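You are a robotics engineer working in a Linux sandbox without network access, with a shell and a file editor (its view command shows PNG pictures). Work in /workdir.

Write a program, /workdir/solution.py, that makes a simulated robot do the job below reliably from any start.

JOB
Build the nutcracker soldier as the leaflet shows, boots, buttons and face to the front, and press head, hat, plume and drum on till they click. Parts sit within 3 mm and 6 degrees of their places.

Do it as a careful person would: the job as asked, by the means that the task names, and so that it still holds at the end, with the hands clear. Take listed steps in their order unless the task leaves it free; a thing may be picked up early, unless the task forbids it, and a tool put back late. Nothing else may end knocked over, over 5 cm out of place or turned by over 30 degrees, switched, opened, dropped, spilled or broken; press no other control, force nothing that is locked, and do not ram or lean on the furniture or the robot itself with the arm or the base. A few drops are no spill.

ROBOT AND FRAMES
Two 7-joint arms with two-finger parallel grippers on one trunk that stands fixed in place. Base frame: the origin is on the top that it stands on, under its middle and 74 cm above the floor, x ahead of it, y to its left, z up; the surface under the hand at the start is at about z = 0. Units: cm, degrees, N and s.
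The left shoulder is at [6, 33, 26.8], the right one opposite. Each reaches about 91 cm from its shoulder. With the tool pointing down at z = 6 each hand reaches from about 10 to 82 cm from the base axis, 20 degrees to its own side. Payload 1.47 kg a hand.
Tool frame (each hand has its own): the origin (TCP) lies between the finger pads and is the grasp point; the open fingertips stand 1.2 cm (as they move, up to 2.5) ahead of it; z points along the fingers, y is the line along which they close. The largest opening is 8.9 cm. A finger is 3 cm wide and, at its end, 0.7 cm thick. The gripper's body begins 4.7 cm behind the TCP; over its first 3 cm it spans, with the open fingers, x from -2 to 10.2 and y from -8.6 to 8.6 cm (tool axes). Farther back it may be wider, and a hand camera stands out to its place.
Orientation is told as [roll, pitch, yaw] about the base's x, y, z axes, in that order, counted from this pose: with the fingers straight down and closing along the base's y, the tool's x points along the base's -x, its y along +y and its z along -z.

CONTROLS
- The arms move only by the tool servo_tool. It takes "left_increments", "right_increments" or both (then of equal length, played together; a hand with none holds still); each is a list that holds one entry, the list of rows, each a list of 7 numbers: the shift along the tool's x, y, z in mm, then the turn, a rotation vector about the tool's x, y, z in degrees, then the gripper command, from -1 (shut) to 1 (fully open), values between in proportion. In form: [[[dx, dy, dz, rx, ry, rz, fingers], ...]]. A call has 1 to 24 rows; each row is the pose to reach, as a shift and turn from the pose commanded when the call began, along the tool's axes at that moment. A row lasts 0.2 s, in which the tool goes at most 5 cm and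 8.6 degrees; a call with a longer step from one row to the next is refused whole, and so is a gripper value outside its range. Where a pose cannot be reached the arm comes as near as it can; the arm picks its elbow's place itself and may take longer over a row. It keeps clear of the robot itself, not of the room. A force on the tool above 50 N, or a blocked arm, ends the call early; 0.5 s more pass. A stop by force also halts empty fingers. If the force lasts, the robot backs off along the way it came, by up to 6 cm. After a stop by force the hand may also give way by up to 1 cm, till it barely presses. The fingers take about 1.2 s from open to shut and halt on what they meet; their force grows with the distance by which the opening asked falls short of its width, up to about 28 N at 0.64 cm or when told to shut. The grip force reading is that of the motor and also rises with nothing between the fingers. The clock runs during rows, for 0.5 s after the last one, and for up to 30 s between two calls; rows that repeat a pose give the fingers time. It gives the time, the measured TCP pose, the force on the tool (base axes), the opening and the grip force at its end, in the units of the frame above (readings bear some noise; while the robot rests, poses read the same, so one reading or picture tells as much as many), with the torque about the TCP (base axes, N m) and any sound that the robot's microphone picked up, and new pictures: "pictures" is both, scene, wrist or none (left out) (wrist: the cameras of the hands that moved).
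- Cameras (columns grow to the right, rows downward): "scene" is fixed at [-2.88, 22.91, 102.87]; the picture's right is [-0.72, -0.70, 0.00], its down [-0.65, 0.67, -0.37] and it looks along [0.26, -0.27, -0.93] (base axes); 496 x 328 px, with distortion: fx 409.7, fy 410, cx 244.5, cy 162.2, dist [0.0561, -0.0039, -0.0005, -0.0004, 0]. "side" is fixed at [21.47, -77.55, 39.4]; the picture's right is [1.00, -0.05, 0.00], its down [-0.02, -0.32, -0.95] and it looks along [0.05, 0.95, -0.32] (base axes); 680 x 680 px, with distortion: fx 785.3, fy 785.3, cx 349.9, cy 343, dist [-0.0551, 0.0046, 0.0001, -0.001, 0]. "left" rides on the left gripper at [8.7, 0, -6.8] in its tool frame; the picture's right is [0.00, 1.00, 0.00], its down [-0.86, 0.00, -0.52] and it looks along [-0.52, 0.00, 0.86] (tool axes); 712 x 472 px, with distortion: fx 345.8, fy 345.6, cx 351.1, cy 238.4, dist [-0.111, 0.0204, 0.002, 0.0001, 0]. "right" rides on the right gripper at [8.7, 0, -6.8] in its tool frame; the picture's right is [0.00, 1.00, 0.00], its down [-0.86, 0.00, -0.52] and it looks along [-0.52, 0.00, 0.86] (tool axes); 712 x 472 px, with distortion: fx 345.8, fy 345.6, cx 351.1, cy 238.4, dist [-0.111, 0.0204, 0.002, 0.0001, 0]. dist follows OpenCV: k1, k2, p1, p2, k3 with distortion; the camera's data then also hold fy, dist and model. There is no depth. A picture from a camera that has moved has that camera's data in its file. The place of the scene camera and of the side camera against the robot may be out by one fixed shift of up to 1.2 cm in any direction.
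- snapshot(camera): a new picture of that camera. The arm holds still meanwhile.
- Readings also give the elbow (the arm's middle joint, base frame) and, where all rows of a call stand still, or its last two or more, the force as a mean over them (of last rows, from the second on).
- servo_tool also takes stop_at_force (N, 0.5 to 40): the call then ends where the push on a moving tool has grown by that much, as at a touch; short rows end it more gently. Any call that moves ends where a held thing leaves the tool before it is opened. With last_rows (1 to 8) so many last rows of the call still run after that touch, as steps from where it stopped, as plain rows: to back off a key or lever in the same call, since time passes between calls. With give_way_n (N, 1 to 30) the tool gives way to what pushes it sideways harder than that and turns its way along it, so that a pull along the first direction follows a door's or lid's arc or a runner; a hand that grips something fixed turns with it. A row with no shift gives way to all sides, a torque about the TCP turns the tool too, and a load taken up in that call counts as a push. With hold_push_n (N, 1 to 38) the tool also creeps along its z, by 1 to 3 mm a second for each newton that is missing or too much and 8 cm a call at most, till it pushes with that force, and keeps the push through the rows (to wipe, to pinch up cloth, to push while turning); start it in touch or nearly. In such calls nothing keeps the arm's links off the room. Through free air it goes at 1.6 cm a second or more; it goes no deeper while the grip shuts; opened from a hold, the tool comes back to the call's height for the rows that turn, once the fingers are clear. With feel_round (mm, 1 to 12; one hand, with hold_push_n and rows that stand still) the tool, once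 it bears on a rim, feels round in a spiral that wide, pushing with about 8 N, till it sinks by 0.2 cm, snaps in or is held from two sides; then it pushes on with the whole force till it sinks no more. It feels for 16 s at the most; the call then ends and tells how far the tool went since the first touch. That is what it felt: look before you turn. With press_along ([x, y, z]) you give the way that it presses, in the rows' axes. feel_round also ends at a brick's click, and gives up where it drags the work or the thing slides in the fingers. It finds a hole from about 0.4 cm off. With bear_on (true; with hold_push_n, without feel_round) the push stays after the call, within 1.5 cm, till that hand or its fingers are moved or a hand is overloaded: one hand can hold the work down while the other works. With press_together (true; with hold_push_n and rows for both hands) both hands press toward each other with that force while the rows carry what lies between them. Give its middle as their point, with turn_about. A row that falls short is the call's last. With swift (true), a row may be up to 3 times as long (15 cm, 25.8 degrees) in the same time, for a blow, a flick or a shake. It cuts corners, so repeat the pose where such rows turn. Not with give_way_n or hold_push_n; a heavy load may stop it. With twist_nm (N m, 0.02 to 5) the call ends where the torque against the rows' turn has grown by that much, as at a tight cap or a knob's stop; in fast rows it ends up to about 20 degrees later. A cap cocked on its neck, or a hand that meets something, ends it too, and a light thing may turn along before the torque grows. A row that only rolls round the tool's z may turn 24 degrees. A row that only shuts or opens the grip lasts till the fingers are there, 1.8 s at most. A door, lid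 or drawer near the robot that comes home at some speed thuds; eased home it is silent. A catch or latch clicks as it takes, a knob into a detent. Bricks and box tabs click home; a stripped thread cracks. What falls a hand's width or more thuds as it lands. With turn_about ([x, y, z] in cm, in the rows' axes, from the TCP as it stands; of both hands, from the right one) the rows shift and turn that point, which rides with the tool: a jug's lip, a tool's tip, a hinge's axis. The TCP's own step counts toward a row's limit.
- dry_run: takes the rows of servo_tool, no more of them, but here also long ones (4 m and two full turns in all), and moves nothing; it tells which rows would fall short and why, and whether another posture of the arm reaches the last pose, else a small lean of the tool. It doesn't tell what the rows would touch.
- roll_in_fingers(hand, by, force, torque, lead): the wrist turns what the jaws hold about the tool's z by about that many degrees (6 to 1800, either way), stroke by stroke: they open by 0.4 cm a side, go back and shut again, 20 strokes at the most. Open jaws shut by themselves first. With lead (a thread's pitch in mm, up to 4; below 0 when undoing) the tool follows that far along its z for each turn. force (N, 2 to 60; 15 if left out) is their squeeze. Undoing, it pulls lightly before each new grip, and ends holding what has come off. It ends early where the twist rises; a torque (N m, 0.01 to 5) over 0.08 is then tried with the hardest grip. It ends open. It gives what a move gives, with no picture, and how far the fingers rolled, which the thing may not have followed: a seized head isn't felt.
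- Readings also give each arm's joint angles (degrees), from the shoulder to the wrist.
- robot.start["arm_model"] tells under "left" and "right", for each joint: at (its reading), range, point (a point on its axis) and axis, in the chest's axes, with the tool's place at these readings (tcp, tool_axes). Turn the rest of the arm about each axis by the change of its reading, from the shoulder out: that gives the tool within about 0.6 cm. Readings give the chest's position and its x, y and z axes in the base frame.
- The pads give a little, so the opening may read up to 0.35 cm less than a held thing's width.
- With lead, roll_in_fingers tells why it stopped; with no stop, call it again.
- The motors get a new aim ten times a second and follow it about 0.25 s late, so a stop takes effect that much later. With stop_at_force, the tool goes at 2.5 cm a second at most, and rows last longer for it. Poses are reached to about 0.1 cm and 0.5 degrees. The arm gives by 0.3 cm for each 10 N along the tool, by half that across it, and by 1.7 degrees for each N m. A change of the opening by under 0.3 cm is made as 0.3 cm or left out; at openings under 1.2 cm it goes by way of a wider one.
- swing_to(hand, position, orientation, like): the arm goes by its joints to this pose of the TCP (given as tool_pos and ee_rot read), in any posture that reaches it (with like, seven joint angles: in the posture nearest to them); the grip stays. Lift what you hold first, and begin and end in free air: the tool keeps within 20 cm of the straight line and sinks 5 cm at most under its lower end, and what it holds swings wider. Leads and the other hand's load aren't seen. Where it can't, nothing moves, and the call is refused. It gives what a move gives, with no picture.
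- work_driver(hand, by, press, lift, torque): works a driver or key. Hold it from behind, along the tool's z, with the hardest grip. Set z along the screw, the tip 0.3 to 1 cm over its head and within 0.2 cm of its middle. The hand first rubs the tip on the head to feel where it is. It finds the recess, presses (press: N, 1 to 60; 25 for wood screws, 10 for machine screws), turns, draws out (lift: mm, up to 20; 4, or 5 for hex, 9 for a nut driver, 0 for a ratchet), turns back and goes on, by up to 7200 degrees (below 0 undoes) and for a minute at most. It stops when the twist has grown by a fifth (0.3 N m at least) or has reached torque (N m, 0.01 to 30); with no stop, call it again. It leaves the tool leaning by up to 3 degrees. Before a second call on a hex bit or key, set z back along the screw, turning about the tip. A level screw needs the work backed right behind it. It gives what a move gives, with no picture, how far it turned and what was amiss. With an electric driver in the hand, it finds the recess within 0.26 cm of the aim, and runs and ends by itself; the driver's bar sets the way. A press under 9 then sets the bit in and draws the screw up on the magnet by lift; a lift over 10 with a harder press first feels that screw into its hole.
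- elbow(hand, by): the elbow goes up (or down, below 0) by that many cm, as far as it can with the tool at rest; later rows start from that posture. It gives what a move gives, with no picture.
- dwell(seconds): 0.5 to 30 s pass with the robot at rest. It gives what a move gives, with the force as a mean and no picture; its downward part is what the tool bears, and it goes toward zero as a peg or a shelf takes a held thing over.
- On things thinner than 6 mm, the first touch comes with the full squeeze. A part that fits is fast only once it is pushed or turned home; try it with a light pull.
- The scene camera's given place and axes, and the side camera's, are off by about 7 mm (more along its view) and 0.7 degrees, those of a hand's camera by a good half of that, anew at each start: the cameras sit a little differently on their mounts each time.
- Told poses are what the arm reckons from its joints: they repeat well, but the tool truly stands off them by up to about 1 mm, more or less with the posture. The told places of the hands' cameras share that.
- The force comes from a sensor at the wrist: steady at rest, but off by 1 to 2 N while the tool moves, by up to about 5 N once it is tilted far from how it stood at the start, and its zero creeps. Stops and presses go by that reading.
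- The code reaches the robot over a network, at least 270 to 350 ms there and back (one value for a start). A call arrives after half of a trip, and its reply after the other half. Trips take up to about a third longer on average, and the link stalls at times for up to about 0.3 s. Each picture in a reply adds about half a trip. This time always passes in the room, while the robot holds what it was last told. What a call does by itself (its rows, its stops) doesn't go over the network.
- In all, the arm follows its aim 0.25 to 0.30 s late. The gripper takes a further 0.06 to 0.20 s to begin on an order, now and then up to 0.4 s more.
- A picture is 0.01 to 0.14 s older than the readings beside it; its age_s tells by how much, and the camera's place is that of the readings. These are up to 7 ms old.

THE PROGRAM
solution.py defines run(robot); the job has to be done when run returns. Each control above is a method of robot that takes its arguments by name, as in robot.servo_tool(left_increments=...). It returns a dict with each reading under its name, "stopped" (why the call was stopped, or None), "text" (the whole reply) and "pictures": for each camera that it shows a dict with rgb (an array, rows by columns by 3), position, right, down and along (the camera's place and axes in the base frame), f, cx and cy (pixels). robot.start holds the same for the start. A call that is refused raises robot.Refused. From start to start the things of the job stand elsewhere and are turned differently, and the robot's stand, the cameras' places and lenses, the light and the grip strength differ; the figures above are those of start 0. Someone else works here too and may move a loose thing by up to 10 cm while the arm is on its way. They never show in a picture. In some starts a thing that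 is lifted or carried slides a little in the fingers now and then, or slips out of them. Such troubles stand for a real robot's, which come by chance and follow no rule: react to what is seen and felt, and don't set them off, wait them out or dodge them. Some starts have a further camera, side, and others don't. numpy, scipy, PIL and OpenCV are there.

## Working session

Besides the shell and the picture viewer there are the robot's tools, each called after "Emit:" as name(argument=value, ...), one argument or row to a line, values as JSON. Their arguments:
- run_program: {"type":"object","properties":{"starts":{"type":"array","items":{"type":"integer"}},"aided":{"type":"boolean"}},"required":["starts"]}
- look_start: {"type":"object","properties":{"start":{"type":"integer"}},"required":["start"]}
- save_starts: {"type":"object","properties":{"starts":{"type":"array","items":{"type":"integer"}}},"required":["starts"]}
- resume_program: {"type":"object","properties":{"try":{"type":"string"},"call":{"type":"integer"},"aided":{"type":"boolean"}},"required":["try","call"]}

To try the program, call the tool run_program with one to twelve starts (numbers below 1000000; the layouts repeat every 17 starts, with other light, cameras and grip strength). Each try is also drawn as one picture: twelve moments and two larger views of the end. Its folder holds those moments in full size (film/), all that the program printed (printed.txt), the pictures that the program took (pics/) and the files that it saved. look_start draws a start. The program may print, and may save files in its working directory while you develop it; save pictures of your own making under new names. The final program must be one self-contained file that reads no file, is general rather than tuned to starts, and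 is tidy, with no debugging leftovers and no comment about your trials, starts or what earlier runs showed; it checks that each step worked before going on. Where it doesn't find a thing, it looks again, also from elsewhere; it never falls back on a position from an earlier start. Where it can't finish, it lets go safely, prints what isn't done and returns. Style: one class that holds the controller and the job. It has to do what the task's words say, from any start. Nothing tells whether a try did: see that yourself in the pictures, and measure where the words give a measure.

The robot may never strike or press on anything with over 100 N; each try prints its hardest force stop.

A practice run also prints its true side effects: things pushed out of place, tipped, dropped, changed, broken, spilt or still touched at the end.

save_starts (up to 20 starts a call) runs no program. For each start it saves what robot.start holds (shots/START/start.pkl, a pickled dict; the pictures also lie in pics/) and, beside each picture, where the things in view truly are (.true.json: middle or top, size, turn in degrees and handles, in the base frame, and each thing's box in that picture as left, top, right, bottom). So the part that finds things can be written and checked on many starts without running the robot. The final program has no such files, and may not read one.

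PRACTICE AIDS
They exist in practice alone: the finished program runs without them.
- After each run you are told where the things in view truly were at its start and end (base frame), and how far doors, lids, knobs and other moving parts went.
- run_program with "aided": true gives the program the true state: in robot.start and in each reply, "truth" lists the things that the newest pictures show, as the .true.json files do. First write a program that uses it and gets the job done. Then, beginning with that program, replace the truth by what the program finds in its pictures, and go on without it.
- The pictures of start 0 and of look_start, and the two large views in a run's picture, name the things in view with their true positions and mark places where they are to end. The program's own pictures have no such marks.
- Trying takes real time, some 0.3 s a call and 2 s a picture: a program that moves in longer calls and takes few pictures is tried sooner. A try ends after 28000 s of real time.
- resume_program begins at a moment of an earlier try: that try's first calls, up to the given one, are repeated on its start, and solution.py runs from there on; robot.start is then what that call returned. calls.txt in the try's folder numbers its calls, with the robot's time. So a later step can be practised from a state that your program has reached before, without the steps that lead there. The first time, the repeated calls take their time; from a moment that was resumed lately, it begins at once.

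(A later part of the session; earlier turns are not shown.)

```bash
cd /workdir/dev; cat p1_class.py p2_motion.py
```

```text
class Builder:
    """The controller of both arms, and the job."""

    def __init__(self, robot):
        self.robot = robot
        self.state = robot.start
        self.arms = {hand: self.read_arm(hand) for hand in HANDS}
        self.asked = {hand: FULL_OPENING for hand in HANDS}
        self.aim = {hand: self.tool(hand) for hand in HANDS}
        self.landings = {hand: 1 for hand in HANDS}
        self.mount = {hand: CAMERA_MOUNT for hand in HANDS}
        self.random = np.random.default_rng(0)
        self.snaps = 0
        self.failures = []
        self.things = {name: Record(name=name, kind=name.split()[-1], shape=SHAPES[name.split()[-1]], pose=None,
                                    views=[], lost=False, studied=False, hand=None, grip=None, taken=None,
                                    seat=None, clicked=False, fault=0.0, corrections=0) for name in THINGS}

    # ------------------------------------------------------------------ arm kinematics

    def read_arm(self, hand):
        """The arm's joints and a cover of balls for its links, from the told model."""
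        start = self.robot.start
        model = start["arm_model"][hand]
        chest = frame(*start["chest axes"], start["chest position"])
        point = transform(chest, model["point"])
        axis = unit(np.array(model["axis"]) @ chest[:3, :3].T)
        tool = chest @ frame(*model["tool_axes"], model["tcp"])
        tool[:3, :3] = Rotation.from_matrix(tool[:3, :3]).as_matrix()
        forearm = unit(axis[4] * np.sign(axis[4] @ (point[4] - point[3])))
        aside = axis * np.sign(axis[0, 2])
        cover = [(0, point[1] + out * aside[1], 5.4) for out in (0.0, 4.5, 9.2)]
        cover += [(1, point[1] + share * (point[2] - point[1]) + out * aside[1], 5.4) for share, out in
                  ((0.2, 9.2), (0.38, 6.5), (0.45, 0.0), (0.65, 0.0), (0.85, 0.0))]
        cover += [(2, point[3] + out * aside[3], 5.4) for out in (0.0, -4.5, -8.8)]
        cover += [(3, point[4] - back * forearm + out * aside[3], 5.0) for back, out in
                  ((30, -8.0), (26, -3.0), (21, 0.0), (16, 0.0))]
        cover += [(4, point[4] - back * forearm + out * aside[5], radius) for back, out, radius in
                  ((11, -2.5, 4.6), (7, -6.5, 4.0), (0, -6.5, 4.6), (0, -2.0, 4.6), (0, 2.0, 4.6))]
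        cover += [(5, point[6] - back * tool[:3, 2], 4.5) for back in (5.5, 10.0)]
        link, centre, radius = map(np.array, zip(*cover))
        skew = np.cross(axis[:, None], -np.eye(3))
        return Record(at=np.array(model["at"]), limits=np.array(model["range"]).T, point=point,
                      axis=axis, skew=skew, tool=tool, link=link, centre=centre, radius=radius)

    def links(self, hand, joints):
        """How each link has moved (n, 7, 4, 4) from the told model, for postures (n, 7)."""
        arm = self.arms[hand]
        angle = np.radians(joints - arm.at)[..., None, None]
        spin = np.eye(3) + np.sin(angle) * arm.skew + (1 - np.cos(angle)) * (arm.skew @ arm.skew)
        moved = np.zeros(joints.shape + (4, 4))
        moved[..., :3, :3] = spin
        moved[..., :3, 3] = arm.point - (spin @ arm.point[..., None])[..., 0]
        moved[..., 3, 3] = 1
        for k in range(1, 7):
            moved[:, k] = moved[:, k - 1] @ moved[:, k]
        return moved

    def arm_balls(self, hand, joints):
        arm = self.arms[hand]
        moved = self.links(hand, joints)[:, arm.link]
        return (moved[..., :3, :3] @ arm.centre[..., None])[..., 0] + moved[..., :3, 3]

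    def solve_arm(self, hand, goals, joints, rounds):
        """Least joint motion from these postures to the goals; gives postures and misses."""
        arm = self.arms[hand]
        for _ in range(rounds):
            moved = self.links(hand, joints)
            tool = moved[:, 6] @ arm.tool
            axis = (moved[..., :3, :3] @ arm.axis[..., None])[..., 0]
            point = (moved[..., :3, :3] @ arm.point[..., None])[..., 0] + moved[..., :3, 3]
            rates = np.concatenate([np.cross(axis, tool[:, None, :3, 3] - point), 20 * axis], -1)
            spin = 0.5 * np.cross(tool[:, :3, :3], goals[:, :3, :3], axis=1).sum(-1)
            miss = np.concatenate([goals[:, :3, 3] - tool[:, :3, 3], 20 * spin], -1)
            gram = np.swapaxes(rates, 1, 2) @ rates + 0.5 * np.eye(6)
            step = np.degrees(rates @ np.linalg.solve(gram, miss[..., None]))[..., 0]
            joints = joints + step / np.maximum(np.abs(step).max(1, keepdims=True) / 30, 1)
        flipped = np.einsum("nij,nij->n", tool[:, :3, :3], goals[:, :3, :3]) < 2
        return joints, np.linalg.norm(miss, axis=1) + 10 * flipped

    def postures(self, hand, goals):
        """Several postures for each goal (n, k, 7), with the elbow swung to either side."""
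        arm = self.arms[hand]
        swings = np.array([0.0, -30.0, 30.0, -60.0, 60.0])
        goals = np.repeat(goals, len(swings), 0)
        wrist = goals[:, :3, 3] - 20 * goals[:, :3, 2] - arm.point[0]
        sense = np.sign(arm.axis[0, 2])
        swing = np.tile(swings, len(goals) // len(swings))
        joints = np.tile([0.0, -10.0, 0.0, 110.0, 0.0, 80.0, 0.0], (len(goals), 1))
        joints[:, 0] = sense * np.degrees(np.arctan2(wrist[:, 1], wrist[:, 0])) + swing
        joints[:, 2] = -0.6 * swing
        left_over = inverse(self.links(hand, joints)[:, 6] @ arm.tool) @ goals
        roll = np.arctan2(left_over[:, 1, 0] - left_over[:, 0, 1], left_over[:, 0, 0] + left_over[:, 1, 1])
        joints[:, 6] = np.degrees(roll) * np.sign(arm.axis[6] @ arm.tool[:3, 2])
        joints, _ = self.solve_arm(hand, goals, joints, 14)
        return wrap(joints).reshape(-1, len(swings), 7)

    # ------------------------------------------------------------------------ planning

    def obstacles(self, skip=()):
        solids = []
        for thing in self.things.values():
            if thing.pose is not None and not thing.hand and thing.name not in skip:
                solids += placed(thing.shape.bounds, thing.pose)
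        return solids

    def robot_balls(self, hand):
        """Balls (n, 4) that cover this arm as it stands, with its hand and load."""
        arm, load = self.arms[hand], self.load(hand)
        balls = hand_balls(self.opening(hand))
        if load:
            balls = np.vstack([balls, self.load_balls(load, load.grip)])
        return np.vstack([
            np.column_stack([self.arm_balls(hand, self.joints(hand)[None])[0], arm.radius]),
            np.column_stack([transform(self.tool(hand), balls[:, :3]), balls[:, 3]])])

    def parked_balls(self, hand):
        return np.column_stack([self.arm_balls(hand, PARKED[None])[0], self.arms[hand].radius])

    @staticmethod
    def load_balls(thing, grip):
        balls = thing.shape.balls
        return np.column_stack([transform(grip, balls[:, :3]), balls[:, 3]])

    def room(self, tools, balls, skip=(), avoid=None, enough=1.0):
        """Least room round balls (n, 4) that ride on each of the tool poses (..., 4, 4)."""
        obstacles, horizon = self.obstacles(skip), balls[:, 3].max() + enough

        def measure(some):
            points = transform(some, balls[:, :3])
            room = np.minimum(distance_to(obstacles, points, horizon), points[..., 2])
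            room = np.minimum(room, distance_to(STAND, points, horizon + SELF_MARGIN) - SELF_MARGIN)
            if avoid is not None:
                room = np.minimum(room, self.room_beside(points, avoid) - 2.0)
            return (room - balls[:, 3]).min(-1)

        return in_chunks(measure, tools.reshape(-1, 4, 4), 500).reshape(tools.shape[:-2])

    @staticmethod
    def room_beside(points, balls):
        flat = points.reshape(-1, 3)
        outside = np.maximum(flat.min(0, initial=1e9) - balls[:, :3], balls[:, :3] - flat.max(0, initial=-1e9))
        balls = balls[outside.max(1) < balls[:, 3] + 10]
        room = in_chunks(lambda some: (cdist(some, balls[:, :3]) - balls[:, 3]).min(1, initial=10.0), flat, 5000)
        return room.reshape(points.shape[:-1])

    def strain(self, hand, joints, tools, avoid):
        """A cost for each posture (n, 7), infinite where it is out of range or collides."""
        arm = self.arms[hand]
        slack = np.minimum(joints - arm.limits[0], arm.limits[1] - joints).min(1)
        centres = self.arm_balls(hand, joints)
        outer, radius = centres[:, arm.link > 1], arm.radius[arm.link > 1]
        room = np.minimum(distance_to(self.obstacles() + STAND, outer), outer[..., 2])
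        room = np.minimum(room, self.room_beside(outer, avoid))
        room = (room - radius).min(1) - ARM_MARGIN
        ends = transform(tools, [(0, 0, 0), (0, 0, -9), (9.5, 0, -8), (0, 0, -17), (0, 0, -25)])
        folded = np.linalg.norm(ends[:, :, None] - centres[:, None, arm.link < 2], axis=-1)
        room = np.minimum(room, (folded - [[9], [12], [9.5], [11], [11]]).min((1, 2)))
        cost = (np.maximum(20 - slack, 0) / 10 + np.maximum(3 - room, 0) / 3
                + (joints[:, 2] / 70) ** 2 + (joints[:, 4] / 110) ** 2
                + np.maximum(np.abs(joints[:, 3] - 102) - 52, 0) / 12)
        return np.where((slack > 1) & (room > -0.7), cost + MARGINAL * ((slack < 3) | (room < 0)), np.inf)

    def follow(self, hand, paths, joints, avoid):
        """Follows dense paths (n, k, 4, 4) from postures (n, 7); gives costs and end postures."""
        cost, joints = np.zeros(len(paths)), joints.copy()
        for k in range(paths.shape[1]):
            alive = np.flatnonzero(np.isfinite(cost))
            if not len(alive):
                break
            reached, miss = self.solve_arm(hand, paths[alive, k], joints[alive], 3)
            smooth = (miss < 0.3) & (np.abs(reached - joints[alive]).max(1) < 35)
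            here = np.where(smooth, self.strain(hand, reached, paths[alive, k], avoid), np.inf)
            cost[alive] = np.maximum(cost[alive], here)
            joints[alive] = reached
        return cost, joints

    def overhead(self, tools, balls, inward):
        """Poses at travelling height from which the tool poses (n, 4, 4) are come down to."""
        lowest = (transform(tools, balls[:, :3])[..., 2] - balls[:, 3]).min(-1)
        rise = np.maximum(TRAVEL_FLOOR - lowest, 0)
        above = tools.copy()
        above[:, 2, 3] += rise
        toward = np.array([30.0, 0.0]) - tools[:, :2, 3]
        above[:, :2, 3] += unit(toward) * np.minimum(
            inward * rise, np.linalg.norm(toward, axis=1))[:, None]
        return above

    def assess(self, hand, paths, balls, avoid):
        """For working paths (n, k, 4, 4): the cost, the pose to swing to and its posture."""
        count = len(paths)
        cost, entry, posture = np.full(count, np.inf), paths[:, 0].copy(), np.zeros((count, 7))
        seeds = self.postures(hand, paths[:, -1])
        owner = np.repeat(np.arange(count), seeds.shape[1])
        backward = densify(paths[:, ::-1], 4.0, 12.0)[owner]
        inner, joints = self.follow(hand, backward, seeds.reshape(-1, 7), avoid)
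        for inward in (0.0, 0.6):
            open_ = np.flatnonzero(np.isfinite(inner) & (cost[owner] > MARGINAL))
            if not len(open_):
                break
            above = self.overhead(paths[:, 0], balls, inward)
            climb = densify(np.stack([paths[:, 0], above], 1), 3.0, 12.0)
            room, wanted = np.zeros(count), np.unique(owner[open_])
            room[wanted] = self.room(climb[wanted], balls, avoid=avoid).min(1)
            open_ = open_[room[owner[open_]] > -0.2]
            outer, high = self.follow(hand, climb[owner[open_]], joints[open_], avoid)
            outer += MARGINAL * (room[owner[open_]] < 0.3)
            for k, total, found in zip(owner[open_], np.maximum(inner[open_], outer), high):
                if total < cost[k]:
                    cost[k], entry[k], posture[k] = total, above[k], found
        return cost, entry, posture

    # -------------------------------------------------------------------------- moving

    def tool(self, hand):
        pose = shift(*self.state[hand + "_tool_pos"])
        pose[:3, :3] = Rotation.from_euler("xyz", self.state[hand + "_ee_rot"], degrees=True).as_matrix()
        return pose @ TOOL_DOWN

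    def joints(self, hand):
        return np.array(self.state[hand + "_joint angles"], float)

    def opening(self, hand):
        return float(self.state[hand + "_opening"])

    def force(self, hand):
        return np.array(self.state[hand + "_wrist_force"], float)

    def load(self, hand):
        return next((thing for thing in self.things.values() if thing.hand == hand), None)

    def call(self, control, **arguments):
        """Runs a control, and keeps track of clicks and of what the hands hold."""
        reply = getattr(self.robot, control)(**arguments)
        if "left_tool_pos" in reply:
            self.state = reply
        self.snaps += any(sound in str(reply.get("heard")) for sound in ("snap", "click"))
        for thing in self.things.values():
            if thing.hand:
                self.shift_stack(thing, self.tool(thing.hand) @ thing.grip)
                if self.opening(thing.hand) < max(0.4 * thing.shape.width, thing.shape.width - 0.8):
                    self.note('DROPPED', thing.name)
                    thing.hand, thing.seat, thing.lost = None, None, True
                    thing.pose = shift(*thing.pose[:2, 3])
        return reply

    def servo(self, hand, poses, **options):
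        """Runs rows through these poses, and keeps track of the pose that is commanded.

        The arm lands a little beside its aim each time, so the aim is known better than one
        reading tells it.
        """
        steps, before = inverse(self.aim[hand]) @ poses, self.force(hand)
        fingers = np.full((len(steps), 1), np.clip(2 * self.asked[hand] / FULL_OPENING - 1, -1, 1))
        rows = np.hstack([10 * steps[:, :3, 3], rotation_vector(steps), fingers]).tolist()
        reply = self.call("servo_tool", **{hand + "_increments": [rows + rows[-1:]]}, **options)
        miss = untwist(inverse(poses[-1]) @ self.tool(hand))
        pushing = max(np.linalg.norm(before), np.linalg.norm(self.force(hand))) > 4
        astray = np.linalg.norm(miss * [1, 1, 1, 0.2, 0.2, 0.2]) > (1.6 if pushing else 0.35)
        if reply["stopped"] or astray or "hold_push_n" in options:
            self.aim[hand], self.landings[hand] = self.tool(hand), 1
        elif pushing:
            self.aim[hand] = poses[-1]
        else:
            self.landings[hand] += 1
            self.aim[hand] = poses[-1] @ twist(miss / min(self.landings[hand], 8))
        return reply

    def move(self, hand, waypoints, pace=4.4, pictures="none", **options):
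        """Moves the tool in straight lines through the waypoints, 'pace' cm a row; tells if it got through."""
        poses = densify([self.aim[hand], *waypoints], pace, min(7.0, 4 * pace + 1))[1:]
        while len(poses):
            count = min(len(poses), 23, 1 + np.argmax(np.append(gap(poses[0], poses)[1], 180) > 150))
            now, poses = poses[:count], poses[count:]
            reply = self.servo(hand, now, pictures="none" if len(poses) else pictures, **options)
            if reply["stopped"] or (len(poses) and not self.arrived(hand, now[-1])):
                return False
        return True

    def set_fingers(self, hand, opening):
        self.asked[hand] = opening
        self.servo(hand, self.aim[hand][None], pictures="none")

    def tools_at(self, hand, joints):
        return self.links(hand, joints)[:, 6] @ self.arms[hand].tool

    def swing(self, hand, posture):
        """Goes to a posture by the joints. Where that is refused, rows take the tool part of the way."""
        pose = self.tools_at(hand, posture[None])[0]
        angles = Rotation.from_matrix((pose @ TOOL_DOWN)[:3, :3]).as_euler("xyz", degrees=True)
        for share in (0.35, 0.5, 1.0):
            try:
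                self.call("swing_to", hand=hand, position=pose[:3, 3].tolist(),
                          orientation=angles.tolist(), like=posture.tolist())
                break
            except self.robot.Refused:
                steps = np.outer(np.linspace(0, share, 9)[1:], posture - self.joints(hand))
                self.move(hand, self.tools_at(hand, self.joints(hand) + steps))
        there = self.arrived(hand, pose)
        self.aim[hand], self.landings[hand] = (pose, 5) if there else (self.tool(hand), 1)
        return there

    def arrived(self, hand, pose):
        distance, angle = gap(self.tool(hand), pose)
        return distance < 0.3 and angle < 1.5

    def carried_balls(self, hand):
        balls, load = hand_balls(self.opening(hand)), self.load(hand)
        return np.vstack([balls, self.load_balls(load, load.grip)]) if load else balls

    def straight_route(self, hand, path, entry, avoid):
        """Waypoints to the path's start that need no change of posture, if there are any."""
        here, balls = self.tool(hand), self.carried_balls(hand)
        routes = [[path[0]]]
        for lift in (6.0, 14.0):
            height = max(here[2, 3], path[0][2, 3]) + lift
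            routes.append([shift(z=height - here[2, 3]) @ here,
                           shift(z=height - path[0][2, 3]) @ path[0], path[0]])
        routes.append([self.overhead(here[None], balls, 0.0)[0], entry, path[0]])
        for route in routes:
            poses = densify([here, *route], 1.5, 6.0)
            room = self.room(poses, balls, avoid=avoid, enough=2.5)
            from_ends = np.minimum(*(np.linalg.norm(poses[:, :3, 3] - end[:3, 3], axis=1)
                                     + 0.15 * gap(end, poses)[1] for end in (here, path[0])))
            if (room < np.minimum(min(room[0], room[-1], 0.6) - 0.15 + 0.2 * from_ends, 2.0)).any():
                continue
            dense = densify([here, *route, *path[1:]], 4.0, 12.0)[1:]
            cost = self.follow(hand, dense[None], self.joints(hand)[None], avoid)[0][0]
            if cost < 2.6:
                return route
        return None

    def climb(self, hand, avoid):
        """Takes the hand up to travelling height, by another way if the arm falls short."""
        balls, untried = self.carried_balls(hand), list(product(range(3), (0.0, 0.6)))

        def fault(route):
            poses = densify([here, *route], 2.0, 12.0)[1:]
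            cost = self.follow(hand, poses[None], self.joints(hand)[None], avoid)[0][0]
            return 10 * max(-self.room(poses, balls, avoid=avoid).min(), 0) + (cost > MARGINAL) + np.isinf(cost)

        for _ in range(3):
            here = self.tool(hand)
            if self.overhead(here[None], balls, 0.0)[0][2, 3] < here[2, 3] + 1:
                return
            outward = unit((here[:3, 3] - self.arms[hand].point[0]) * [1, 1, 0])
            firsts = np.array([here, here @ shift(z=-6.0), moved_by(here, 7 * (outward + Z))])
            routes = [[firsts[k], self.overhead(firsts[k, None], balls, inward)[0]] for k, inward in untried]
            best = int(np.argmin([fault(route) for route in routes]))
            self.move(hand, routes[best])
            del untried[best]

    def swing_room(self, hand, postures, avoid):
        """The least room round the hand and the arm on a swing through these postures."""
        joints = np.vstack([np.linspace(first, last, 3 + int(np.abs(last - first).max() / 6))
                            for first, last in zip(postures, postures[1:])])[1:-1]
        arm, tools = self.arms[hand], self.tools_at(hand, joints)
        centres = self.arm_balls(hand, joints)[:, arm.link > 1]
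        room = np.minimum(self.room_beside(centres, avoid), distance_to(self.obstacles() + STAND, centres))
        return min(self.room(tools, self.carried_balls(hand), avoid=avoid, enough=3.0).min(),
                   (room - arm.radius[arm.link > 1]).min(), tools[:, 2, 3].min() - 20)

    def swing_over(self, hand, posture, avoid):
        """Changes posture at travelling height, in a higher or wider arc if need be."""
        here = self.joints(hand)
        detours = [[]] + [[(here + posture) / 2 - [out, back, 0, up, 0, 0, 0]]
                          for out, back, up in ((0, 0, 20), (0, 15, 20), (25, 0, 25), (35, 15, 35), (0, 20, 50))]
        rooms = []
        for detour in detours:
            rooms.append(self.swing_room(hand, [here, *detour, posture], avoid))
            if rooms[-1] > 2:
                break
        return max(rooms) > 0 and all(self.swing(hand, each) for each in [*detours[np.argmax(rooms)], posture])

    def parked(self, hand):
        return np.abs(self.joints(hand) - PARKED)[:6].max() < 20

    def park(self, hand):
        """Takes an arm out of the other one's way; tells whether it is."""
        if not self.parked(hand):
            avoid = self.robot_balls(OTHER[hand])
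            self.climb(hand, avoid)
            self.swing_over(hand, np.append(PARKED[:6], self.joints(hand)[6].clip(-160, 160)), avoid)
        return self.parked(hand)

    def travel(self, hand, plan, pictures="none"):
        """Brings the hand to the start of a planned path."""
        avoid = self.robot_balls(OTHER[hand])
        route = self.straight_route(hand, plan.path, plan.entry, avoid)
        if route is None:
            self.climb(hand, avoid)
            if not self.swing_over(hand, plan.posture, avoid):
                return False
            route = [plan.path[0]]
        self.move(hand, route, pictures=pictures)
        return self.arrived(hand, plan.path[0])

    def cheapest(self, hand, paths, costs, balls, avoid, batch=24):
        """The best of these paths (n, k, 4, 4) that the arm can follow, or None."""
        best = None
        order = np.argsort(costs)
        order = order[np.isfinite(costs[order])]
        for first in range(0, min(len(order), 12 * batch), batch):
            some = order[first:first + batch]
            if best and costs[some[0]] + 0.5 > best.cost:
                break
            strain, entry, posture = self.assess(hand, paths[some], balls, avoid)
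            k = np.argmin(strain + costs[some])
            if strain[k] + costs[some[k]] < (best.cost if best else np.inf):
                best = Record(hand=hand, index=some[k], path=paths[some[k]], entry=entry[k],
                              posture=posture[k], cost=strain[k] + costs[some[k]])
        return best

    def viewpoints(self, hand, target, headings, slopes, distances, raised=8.0):
        """Tool poses from which the camera sees the target, a little above the fingers."""
        grid = np.stack(np.meshgrid(headings, slopes, distances, indexing="ij"), -1).reshape(-1, 3)
        poses = []
        for heading, slope, distance in grid:
            level = turn(Z, heading) @ frame(Y, Z, X, np.zeros(3))
            poses.append(shift(*target) @ level @ turn(X, slope) @ shift(z=-distance)
                         @ turn(X, -raised) @ inverse(self.mount[hand]))
        return np.array(poses), grid
```

```bash
cd /workdir/dev; cat p3_vision.py
```

```text
    # -------------------------------------------------------------------------- seeing

    def view_from(self, hand, picture):
        """A picture of this hand's camera, with what of the robot is in its way."""
        robot = STAND + [one for each in HANDS for one in placed(hand_solids(self.opening(each)), self.tool(each))]
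        for each in HANDS:
            for centre in self.arm_balls(each, self.joints(each)[None])[0]:
                robot += placed([LINK], shift(*centre))
        return Record(hand=hand, tool=self.tool(hand), rgb=picture["rgb"], robot=robot, off=np.eye(4),
                      focal=np.array([picture["f"], picture.get("fy", picture["f"])]),
                      middle=np.array([picture["cx"], picture["cy"]]),
                      distortion=picture.get("dist", [0.0] * 5), costs=None)

    def camera(self, view):
        return view.tool @ self.mount[view.hand] @ view.off

    def opaque(self, skip=()):
        return [thing for thing in self.things.values()
                if thing.pose is not None and thing.name not in skip and thing.name != "glass"]

    def backdrop(self, views, skip=()):
        """Works out what each view would show without the skipped things."""
        for view in views:
            if view.costs is None:
                depth, paint, _ = cast(view.robot, self.camera(view), GRID.reshape(-1, 2))
                view.bare = (np.float32(depth.reshape(GRID.shape[:2]) * in_picture(view, GRID, 1)),
                             np.uint8(paint.reshape(GRID.shape[:2])))
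            view.depth, view.behind = view.bare[0].copy(), view.bare[1].copy()
            view.depth[0, 0], view.owner = 0, np.full(GRID.shape[:2], -1, np.int8)
            for thing in self.opaque(skip):
                self.cover(view, thing)
            if view.costs is None:
                rate_colours(view)

    def cover(self, view, thing, solids=None):
        """Adds a thing, or some of its solids, to what the view is known to show."""
        corners = transform(inverse(self.camera(view)) @ thing.pose, thing.shape.corners)
        cells = (corners[:, :2] / np.maximum(corners[:, 2:], 0.1) - GRID[0, 0]) / GRID_STEP
        (left, top), (right, bottom) = np.maximum([cells.min(0), cells.max(0) + 2], 0).astype(int)
        box = np.s_[top:bottom, left:right]
        if GRID[box].size:
            solids = placed(solids or thing.shape.solids, thing.pose)
            depth, paint, _ = cast(solids, self.camera(view), GRID[box].reshape(-1, 2))
            nearer = (depth < view.depth[box].ravel() - 0.01).reshape(view.depth[box].shape)
            view.depth[box][nearer], view.owner[box][nearer] = depth[nearer.ravel()], THINGS.index(thing.name)
            view.behind[box][nearer] = np.minimum(paint, ANY)[nearer.ravel()]

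    def likeness(self, shape_, poses, views, thinning=1):
        """For each pose, how well the shape explains the views, and how much of it they show."""
        points = transform(poses, shape_.points[::thinning]).astype(np.float32)
        total, shown = np.zeros((2, len(poses)))
        for view in views:
            camera = self.camera(view)
            cells, depth = grid_cells(camera, points)
            gain, free = gain_at(view, shape_.paints[::thinning], cells, depth)
            eyes = transform(inverse(poses), camera[:3, 3])
            facing = np.sum(shape_.normals[::thinning] * (eyes[:, None] - shape_.points[::thinning]), -1)
            facing *= shape_.exposed[((eyes - shape_.points.mean(0)) @ DIRECTIONS.T).argmax(1), ::thinning]
            area = np.maximum(facing, 0) / depth ** 3 * (thinning * (shape_.grain / GRID_STEP) ** 2)
            total += (gain * area).sum(1)
            shown += (free * area).sum(1)
        return total, shown

    def key_spots(self, paints, height, views, region, size=0.0):
        """The places of a region ((x0, x1), (y0, y1)) where paints stand out most at this height."""
        places = np.stack(np.meshgrid(*(np.arange(*span, 0.5) for span in region), [height]), -1)[:, :, 0]
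        total = np.zeros(places.shape[:2])
        for view in views:
            cells = grid_cells(self.camera(view), places)
            total += np.max([gain_at(view, paint, *cells)[0] for paint in paints], axis=0).clip(-0.7)
        total = ndimage.gaussian_filter(total, max(1.5, 0.4 * size))
        peaks = (total == ndimage.maximum_filter(total, 5)) & (total >= min(0.2 * total.max(), total.max()))
        return places[peaks][np.argsort(-total[peaks])[:8], :2]

    def refine_rests(self, shape_, rests, spread, views):
        """Improves rests by random search; gives the poses of the best few that differ."""
        tilts = shape_.tilts if spread[3] else (0, 0)
        rests = np.tile(rests, (1 + 600 // len(rests), 1)).astype(float)
        rests[:, :2] += spread[:2] * self.random.normal(size=(len(rests), 2))
        merit = self.likeness(shape_, resting(shape_, rests), views, 6)[0]
        for keep, scale, thinning in ((14, 1, 6), (10, 0.7, 4), (6, 0.4, 2), (6, 0.3, 2), (4, 0.12, 1)):
            rests = rests[distinct(shape_, resting(shape_, rests), merit, keep)]
            noise = np.insert(self.random.normal(size=(len(rests), 24, 5)), 0, 0, axis=1)
            rests = rests[:, None] + scale * noise * spread
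            rests[..., 3] = rests[..., 3].clip(*tilts)
            merit = self.likeness(shape_, resting(shape_, rests.reshape(-1, 5)), views, thinning)[0]
            merit = merit.reshape(len(rests), -1)
            rests, merit = rests[np.arange(len(rests)), merit.argmax(1)], merit.max(1)
            if scale == 0.4 and shape_.tilts and not shape_.turns_freely:
                rests = np.array([(*rest[:3], np.clip(rest[3] + lean, *tilts), spin)
                                  for rest in rests[np.argsort(-merit)[:2]]
                                  for lean in ((0, -10, 10) if spread[3] else (0,)) for spin in range(0, 360, 10)])
                merit = self.likeness(shape_, resting(shape_, rests), views, thinning)[0]
        return resting(shape_, rests)

    def guesses(self, thing, views, region):
        """Likely poses of a thing in a region, standing, lying or in the rack, the best first."""
        shape_, poses = thing.shape, []
        paints, height = shape_.key
        turns, swivel = ([0], 0) if shape_.turns_freely else (np.arange(0, 360, 20), 15)
        stands = [pose for stand in self.rack_stands(thing) for pose in stand @ spins(Z, turns)]
        if stands and thing.name in ("staff", "plume"):
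            merit, shown = self.likeness(shape_, np.array(stands), views)
            if (merit / (shown + 1)).max() > 0.3:
                return stands[merit.argmax()][None]
        if thing.name == "leaflet":
            rests = product(*(np.arange(*span, 1.5) for span in region), range(-105, -70, 6), [0], [0])
            poses += list(self.refine_rests(shape_, np.array(list(rests)), (0.7, 0.7, 3, 0, 0), views))
        elif thing.name not in ("staff", "plume"):
            size = np.ptp(shape_.corners[:, 0])
            spots = self.key_spots(paints, height, views, region, size)
            rests = np.array([(*spot, heading, 0, 0) for spot in spots for heading in turns])
            wide = max(0.5, size / 7)
            poses += list(self.refine_rests(shape_, rests, (wide, wide, swivel, 0, 0), views))
        if shape_.tilts:
            spots = self.key_spots(paints, max(shape_.width / 2, 1.0), views, region)
            tilts = (65, 90, 110) if np.ptp(shape_.tilts) > 50 else (90,)
            rests = np.array([(*spot, heading, tilt, spin) for spot in spots for heading in range(0, 360, 20)
                              for tilt in tilts for spin in (0, 90, 180, 270)[:len(turns)]])
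            poses += list(self.refine_rests(shape_, rests, (0.6, 0.6, 10, 6, 2 * swivel), views))
        poses = np.array(poses + stands + [pose for seat in self.free_seats(thing)
                                           for pose in self.goal(seat) @ spins(Z, turns)])
        merit = self.likeness(shape_, poses, views)[0]
        best = distinct(shape_, poses, merit, 4)
        return poses[best[merit[best] >= min(0.6 * merit.max(), merit.max())]]

    def choose(self, thing, poses, views):
        """Gives the thing that pose which, once fitted, agrees best in colours and edges.

        Tells whether that agreement is good enough to trust.
        """
        results = []
        for pose in poses:
            self.shift_stack(thing, pose)
            share = self.fit([self.at_rest(thing)], views, (4, 2))[0]
            merit, shown = self.likeness(thing.shape, thing.pose[None], views)
            results.append((merit[0] * share, thing.pose, share > 0.5 and merit[0] > 0.3 * shown[0] + 30))
        _, pose, trusted = max(results, key=lambda result: result[0])
        self.shift_stack(thing, pose)
        return trusted

    def find_spin(self, thing, views, grouping):
        """Fits a part as it is, and turned about its axis to where the colours of its marks show.

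        Shadows can look like marks, so the edges decide. Gives the share of them that is found.
        """
        poses = [thing.pose]
        if thing.shape.marks:
            self.backdrop(views, skip=[thing.name])
            for view in views:
                self.cover(view, thing, thing.shape.body)
            turned = thing.pose @ spins(Z, np.arange(0, 360, 3))
            merit = ndimage.gaussian_filter1d(self.likeness(thing.shape.marks, turned, views)[0], 0.7, mode="wrap")
            least = 0.35 * merit.max() + 0.65 * min(np.median(merit), 0)
            while len(poses) < 13 and merit.max() > least:
                poses.append(turned[merit.argmax()])
                merit[(merit.argmax() + np.arange(-4, 5)) % len(merit)] = -np.inf
        results = []
        for pose in poses:
            self.shift_stack(thing, pose)
            group = grouping(thing)
            share = self.fit([group], views, (5, 3, 2))[0]
            results.append((group.score - 4 * bool(results), share, thing.pose))
        _, share, pose = max(results, key=lambda result: result[0])
        self.shift_stack(thing, pose)
        return share

    def rack_stands(self, thing):
        """The poses in which the rack's holes hold this thing."""
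        rack = self.things["rack"].pose
        if rack is None or thing.kind not in RACK_HOLES:
            return []
        return [rack @ shift(x, *RACK_HOLES[thing.kind]) for x in (-3, 3)]

    def free_seats(self, thing):
        """The seats for this kind of part that are empty and whose base is in place."""
        return [seat for seat in STEPS.get(thing.kind, [])
                if (seat.base == "plinth" or self.things[seat.base].seat)
                and all(other.seat is not seat for other in self.things.values())]

    def stack(self, thing):
        """A thing and all that is seated on it, each base before what it bears."""
        return [thing] + [rider for other in self.things.values() if other.seat and other.seat.base == thing.name
                          for rider in self.stack(other)]

    def shift_stack(self, thing, pose):
        step = pose @ inverse(thing.pose)
        for rider in self.stack(thing):
            rider.pose = step @ rider.pose

    def at_rest(self, thing):
        """A thing that rests, and how far it may be off: seated, standing, set in a hole or lying."""
        middle, axis = transform(thing.pose, (0, 0, thing.shape.height / 2)), thing.pose[:3, 2]
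        if thing.seat:
            pivot, slack = thing.pose @ shift(z=thing.shape.joint), thing.shape.play
        elif abs(axis[2]) > 0.999 and (not thing.shape.tilts or transform(thing.pose, thing.shape.corners)[:, 2].min() < 0.1):
            pivot, slack = shift(*middle), (1, 1, 0.004, 0.03, 0.03, 15)
        elif abs(axis[2]) > 0.97:
            pivot, slack = thing.pose @ shift(z=1.2), (0.2, 0.2, 0.06, 1.5, 1.5, 15)
        else:
            level = unit(np.cross(Z, axis))
            pivot, slack = frame(level, np.cross(axis, level), axis, middle), (0.5, 0.12, 0.5, 2.5, 5, 15)
        return Record(things=self.stack(thing), frame=pivot,
                      slack=np.array(slack) * [1, 1, 1, 1, 1, 0.001 if thing.shape.turns_freely else 1])

    def fit(self, groups, views, reaches, calibrate=False):
        """Fits groups of things to the edges in the views; gives each one's share of edges found.

        The things of a group move as one, with a slack along and about the axes of its frame,
        and the group is given a score, which counts the edges found against those missed.
        With calibrate, each picture and each camera's mount may be slightly off as well.
        """
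        count = len(groups)
        frames = ([group.frame for group in groups] + [view.off for view in views]
                  + [self.mount[hand] for hand in HANDS])
        priors = frames[:count] + [np.eye(4) if calibrate else view.off for view in views] + frames[-2:]
        members = [(g, thing, inverse(group.frame) @ thing.pose)
                   for g, group in enumerate(groups) for thing in group.things]
        for reach in reaches:
            give = 1.0 if calibrate else 1e-3
            stiffness = np.concatenate([*(group.slack for group in groups),
                                        *[give * ARM_SLACK * (0.4 if reach > 4 else 1)] * len(views),
                                        *[give * MOUNT_SLACK] * 2]) ** -2.0
            scene = [one for thing in self.opaque() for one in placed(thing.shape.solids, thing.pose)]
            matches = []
            for (v, view), (g, thing, _) in product(enumerate(views), members):
                edges = model_edges(placed(thing.shape.solids, thing.pose), scene + view.robot, view, self.camera(view))
                if len(edges.spots) >= 8:
                    match_edges(view, edges, reach)
                    edges.points = transform(inverse(frames[g]), edges.points)
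                    matches.append((view, edges, (g, count + v, count + len(views) + HANDS.index(view.hand))))
            for width in np.maximum(reach / np.array([2.5, 4.0, 6.0]), 0.6):
                normal = np.diag(stiffness)
                pull = -stiffness * np.concatenate([untwist(inverse(a) @ b) for a, b in zip(priors, frames)])
                for view, edges, (g, v, m) in matches:
                    rates = edge_rates(view, edges, inverse(view.tool @ frames[m] @ frames[v]) @ frames[g])
                    slots = np.add.outer(6 * np.array([g, v, m]), np.arange(6)).ravel()
                    weight = EDGE_WEIGHT * edges.weight / (1 + (edges.miss / width) ** 2) ** 1.5
                    normal[np.ix_(slots, slots)] += rates.T @ (weight[:, None] * rates)
                    pull[slots] += rates.T @ (weight * edges.miss)
                steps = np.linalg.solve(normal, pull).reshape(-1, 6)
                frames = [pose @ twist(step) for pose, step in zip(frames, steps)]
            for g, thing, offset in members:
                thing.pose = frames[g] @ offset
            if calibrate:
                self.mount.update(zip(HANDS, frames[-2:]))
                for view, pose in zip(views, frames[count:]):
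                    view.off = pose
        hits = [[] for _ in groups]
        for _, edges, (g, _, _) in matches:
            hits[g].extend((np.abs(edges.miss) < 1.2) & (edges.weight > 0.2))
        for group, each in zip(groups, hits):
            group.score = 1.5 * sum(each) - 0.5 * len(each)
        return [np.mean(each) if len(each) > 12 else 0.0 for each in hits]

    def find_all(self, views):
        """Finds every thing in the survey views, and with that the true mounts of the cameras."""
        self.backdrop(views)
        for thing in self.things.values():
            poses = self.guesses(thing, views, REGIONS.get(thing.name, PARTS_REGION))
            thing.pose, thing.views = poses[0], list(views)
            if thing.name == "leaflet":
                slabs = [self.things["rack"], self.things["plinth"]]
                self.fit([self.at_rest(slab) for slab in slabs], views, (10, 7, 5, 3), calibrate=True)
                self.fit([self.at_rest(thing)], views, (8, 5, 3))
                self.backdrop(views, skip=("rack", "plinth"))
                for slab in slabs:
                    self.face_right_way(slab, views)
                self.backdrop(views)
            elif thing.name != "glass":
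                thing.lost = bool(thing.shape.tilts) and not self.choose(thing, poses, views)
                for view in views:
                    self.cover(view, thing)
        for thing in self.things.values():
            if thing.kind in STEPS:
                self.find_spin(thing, views, self.at_rest)
        self.calibrate(views, (3, 2))

    def calibrate(self, views, reaches):
        """Fits the mounts of the cameras together with the places of the things."""
        known = [thing for thing in self.things.values() if thing.name not in REGIONS and not thing.lost]
        self.fit([self.at_rest(thing) for thing in known], views, reaches, calibrate=True)

    def face_right_way(self, thing, views):
        """Tells a slab from the same turned by half a turn, by its holes and what stands in them."""
        poses = thing.pose @ spins(Z, [0, 180])
        if thing.name == "rack":
            merit = [self.likeness(SHAPES["staff"], pose @ [shift(x, 7, 0.5) for x in (-3, 3)], views)[0].max()
                     for pose in poses]
        else:
            merit = self.likeness(thing.shape.marks, poses, views)[0]
        thing.pose = poses[np.argmax(merit)]
```

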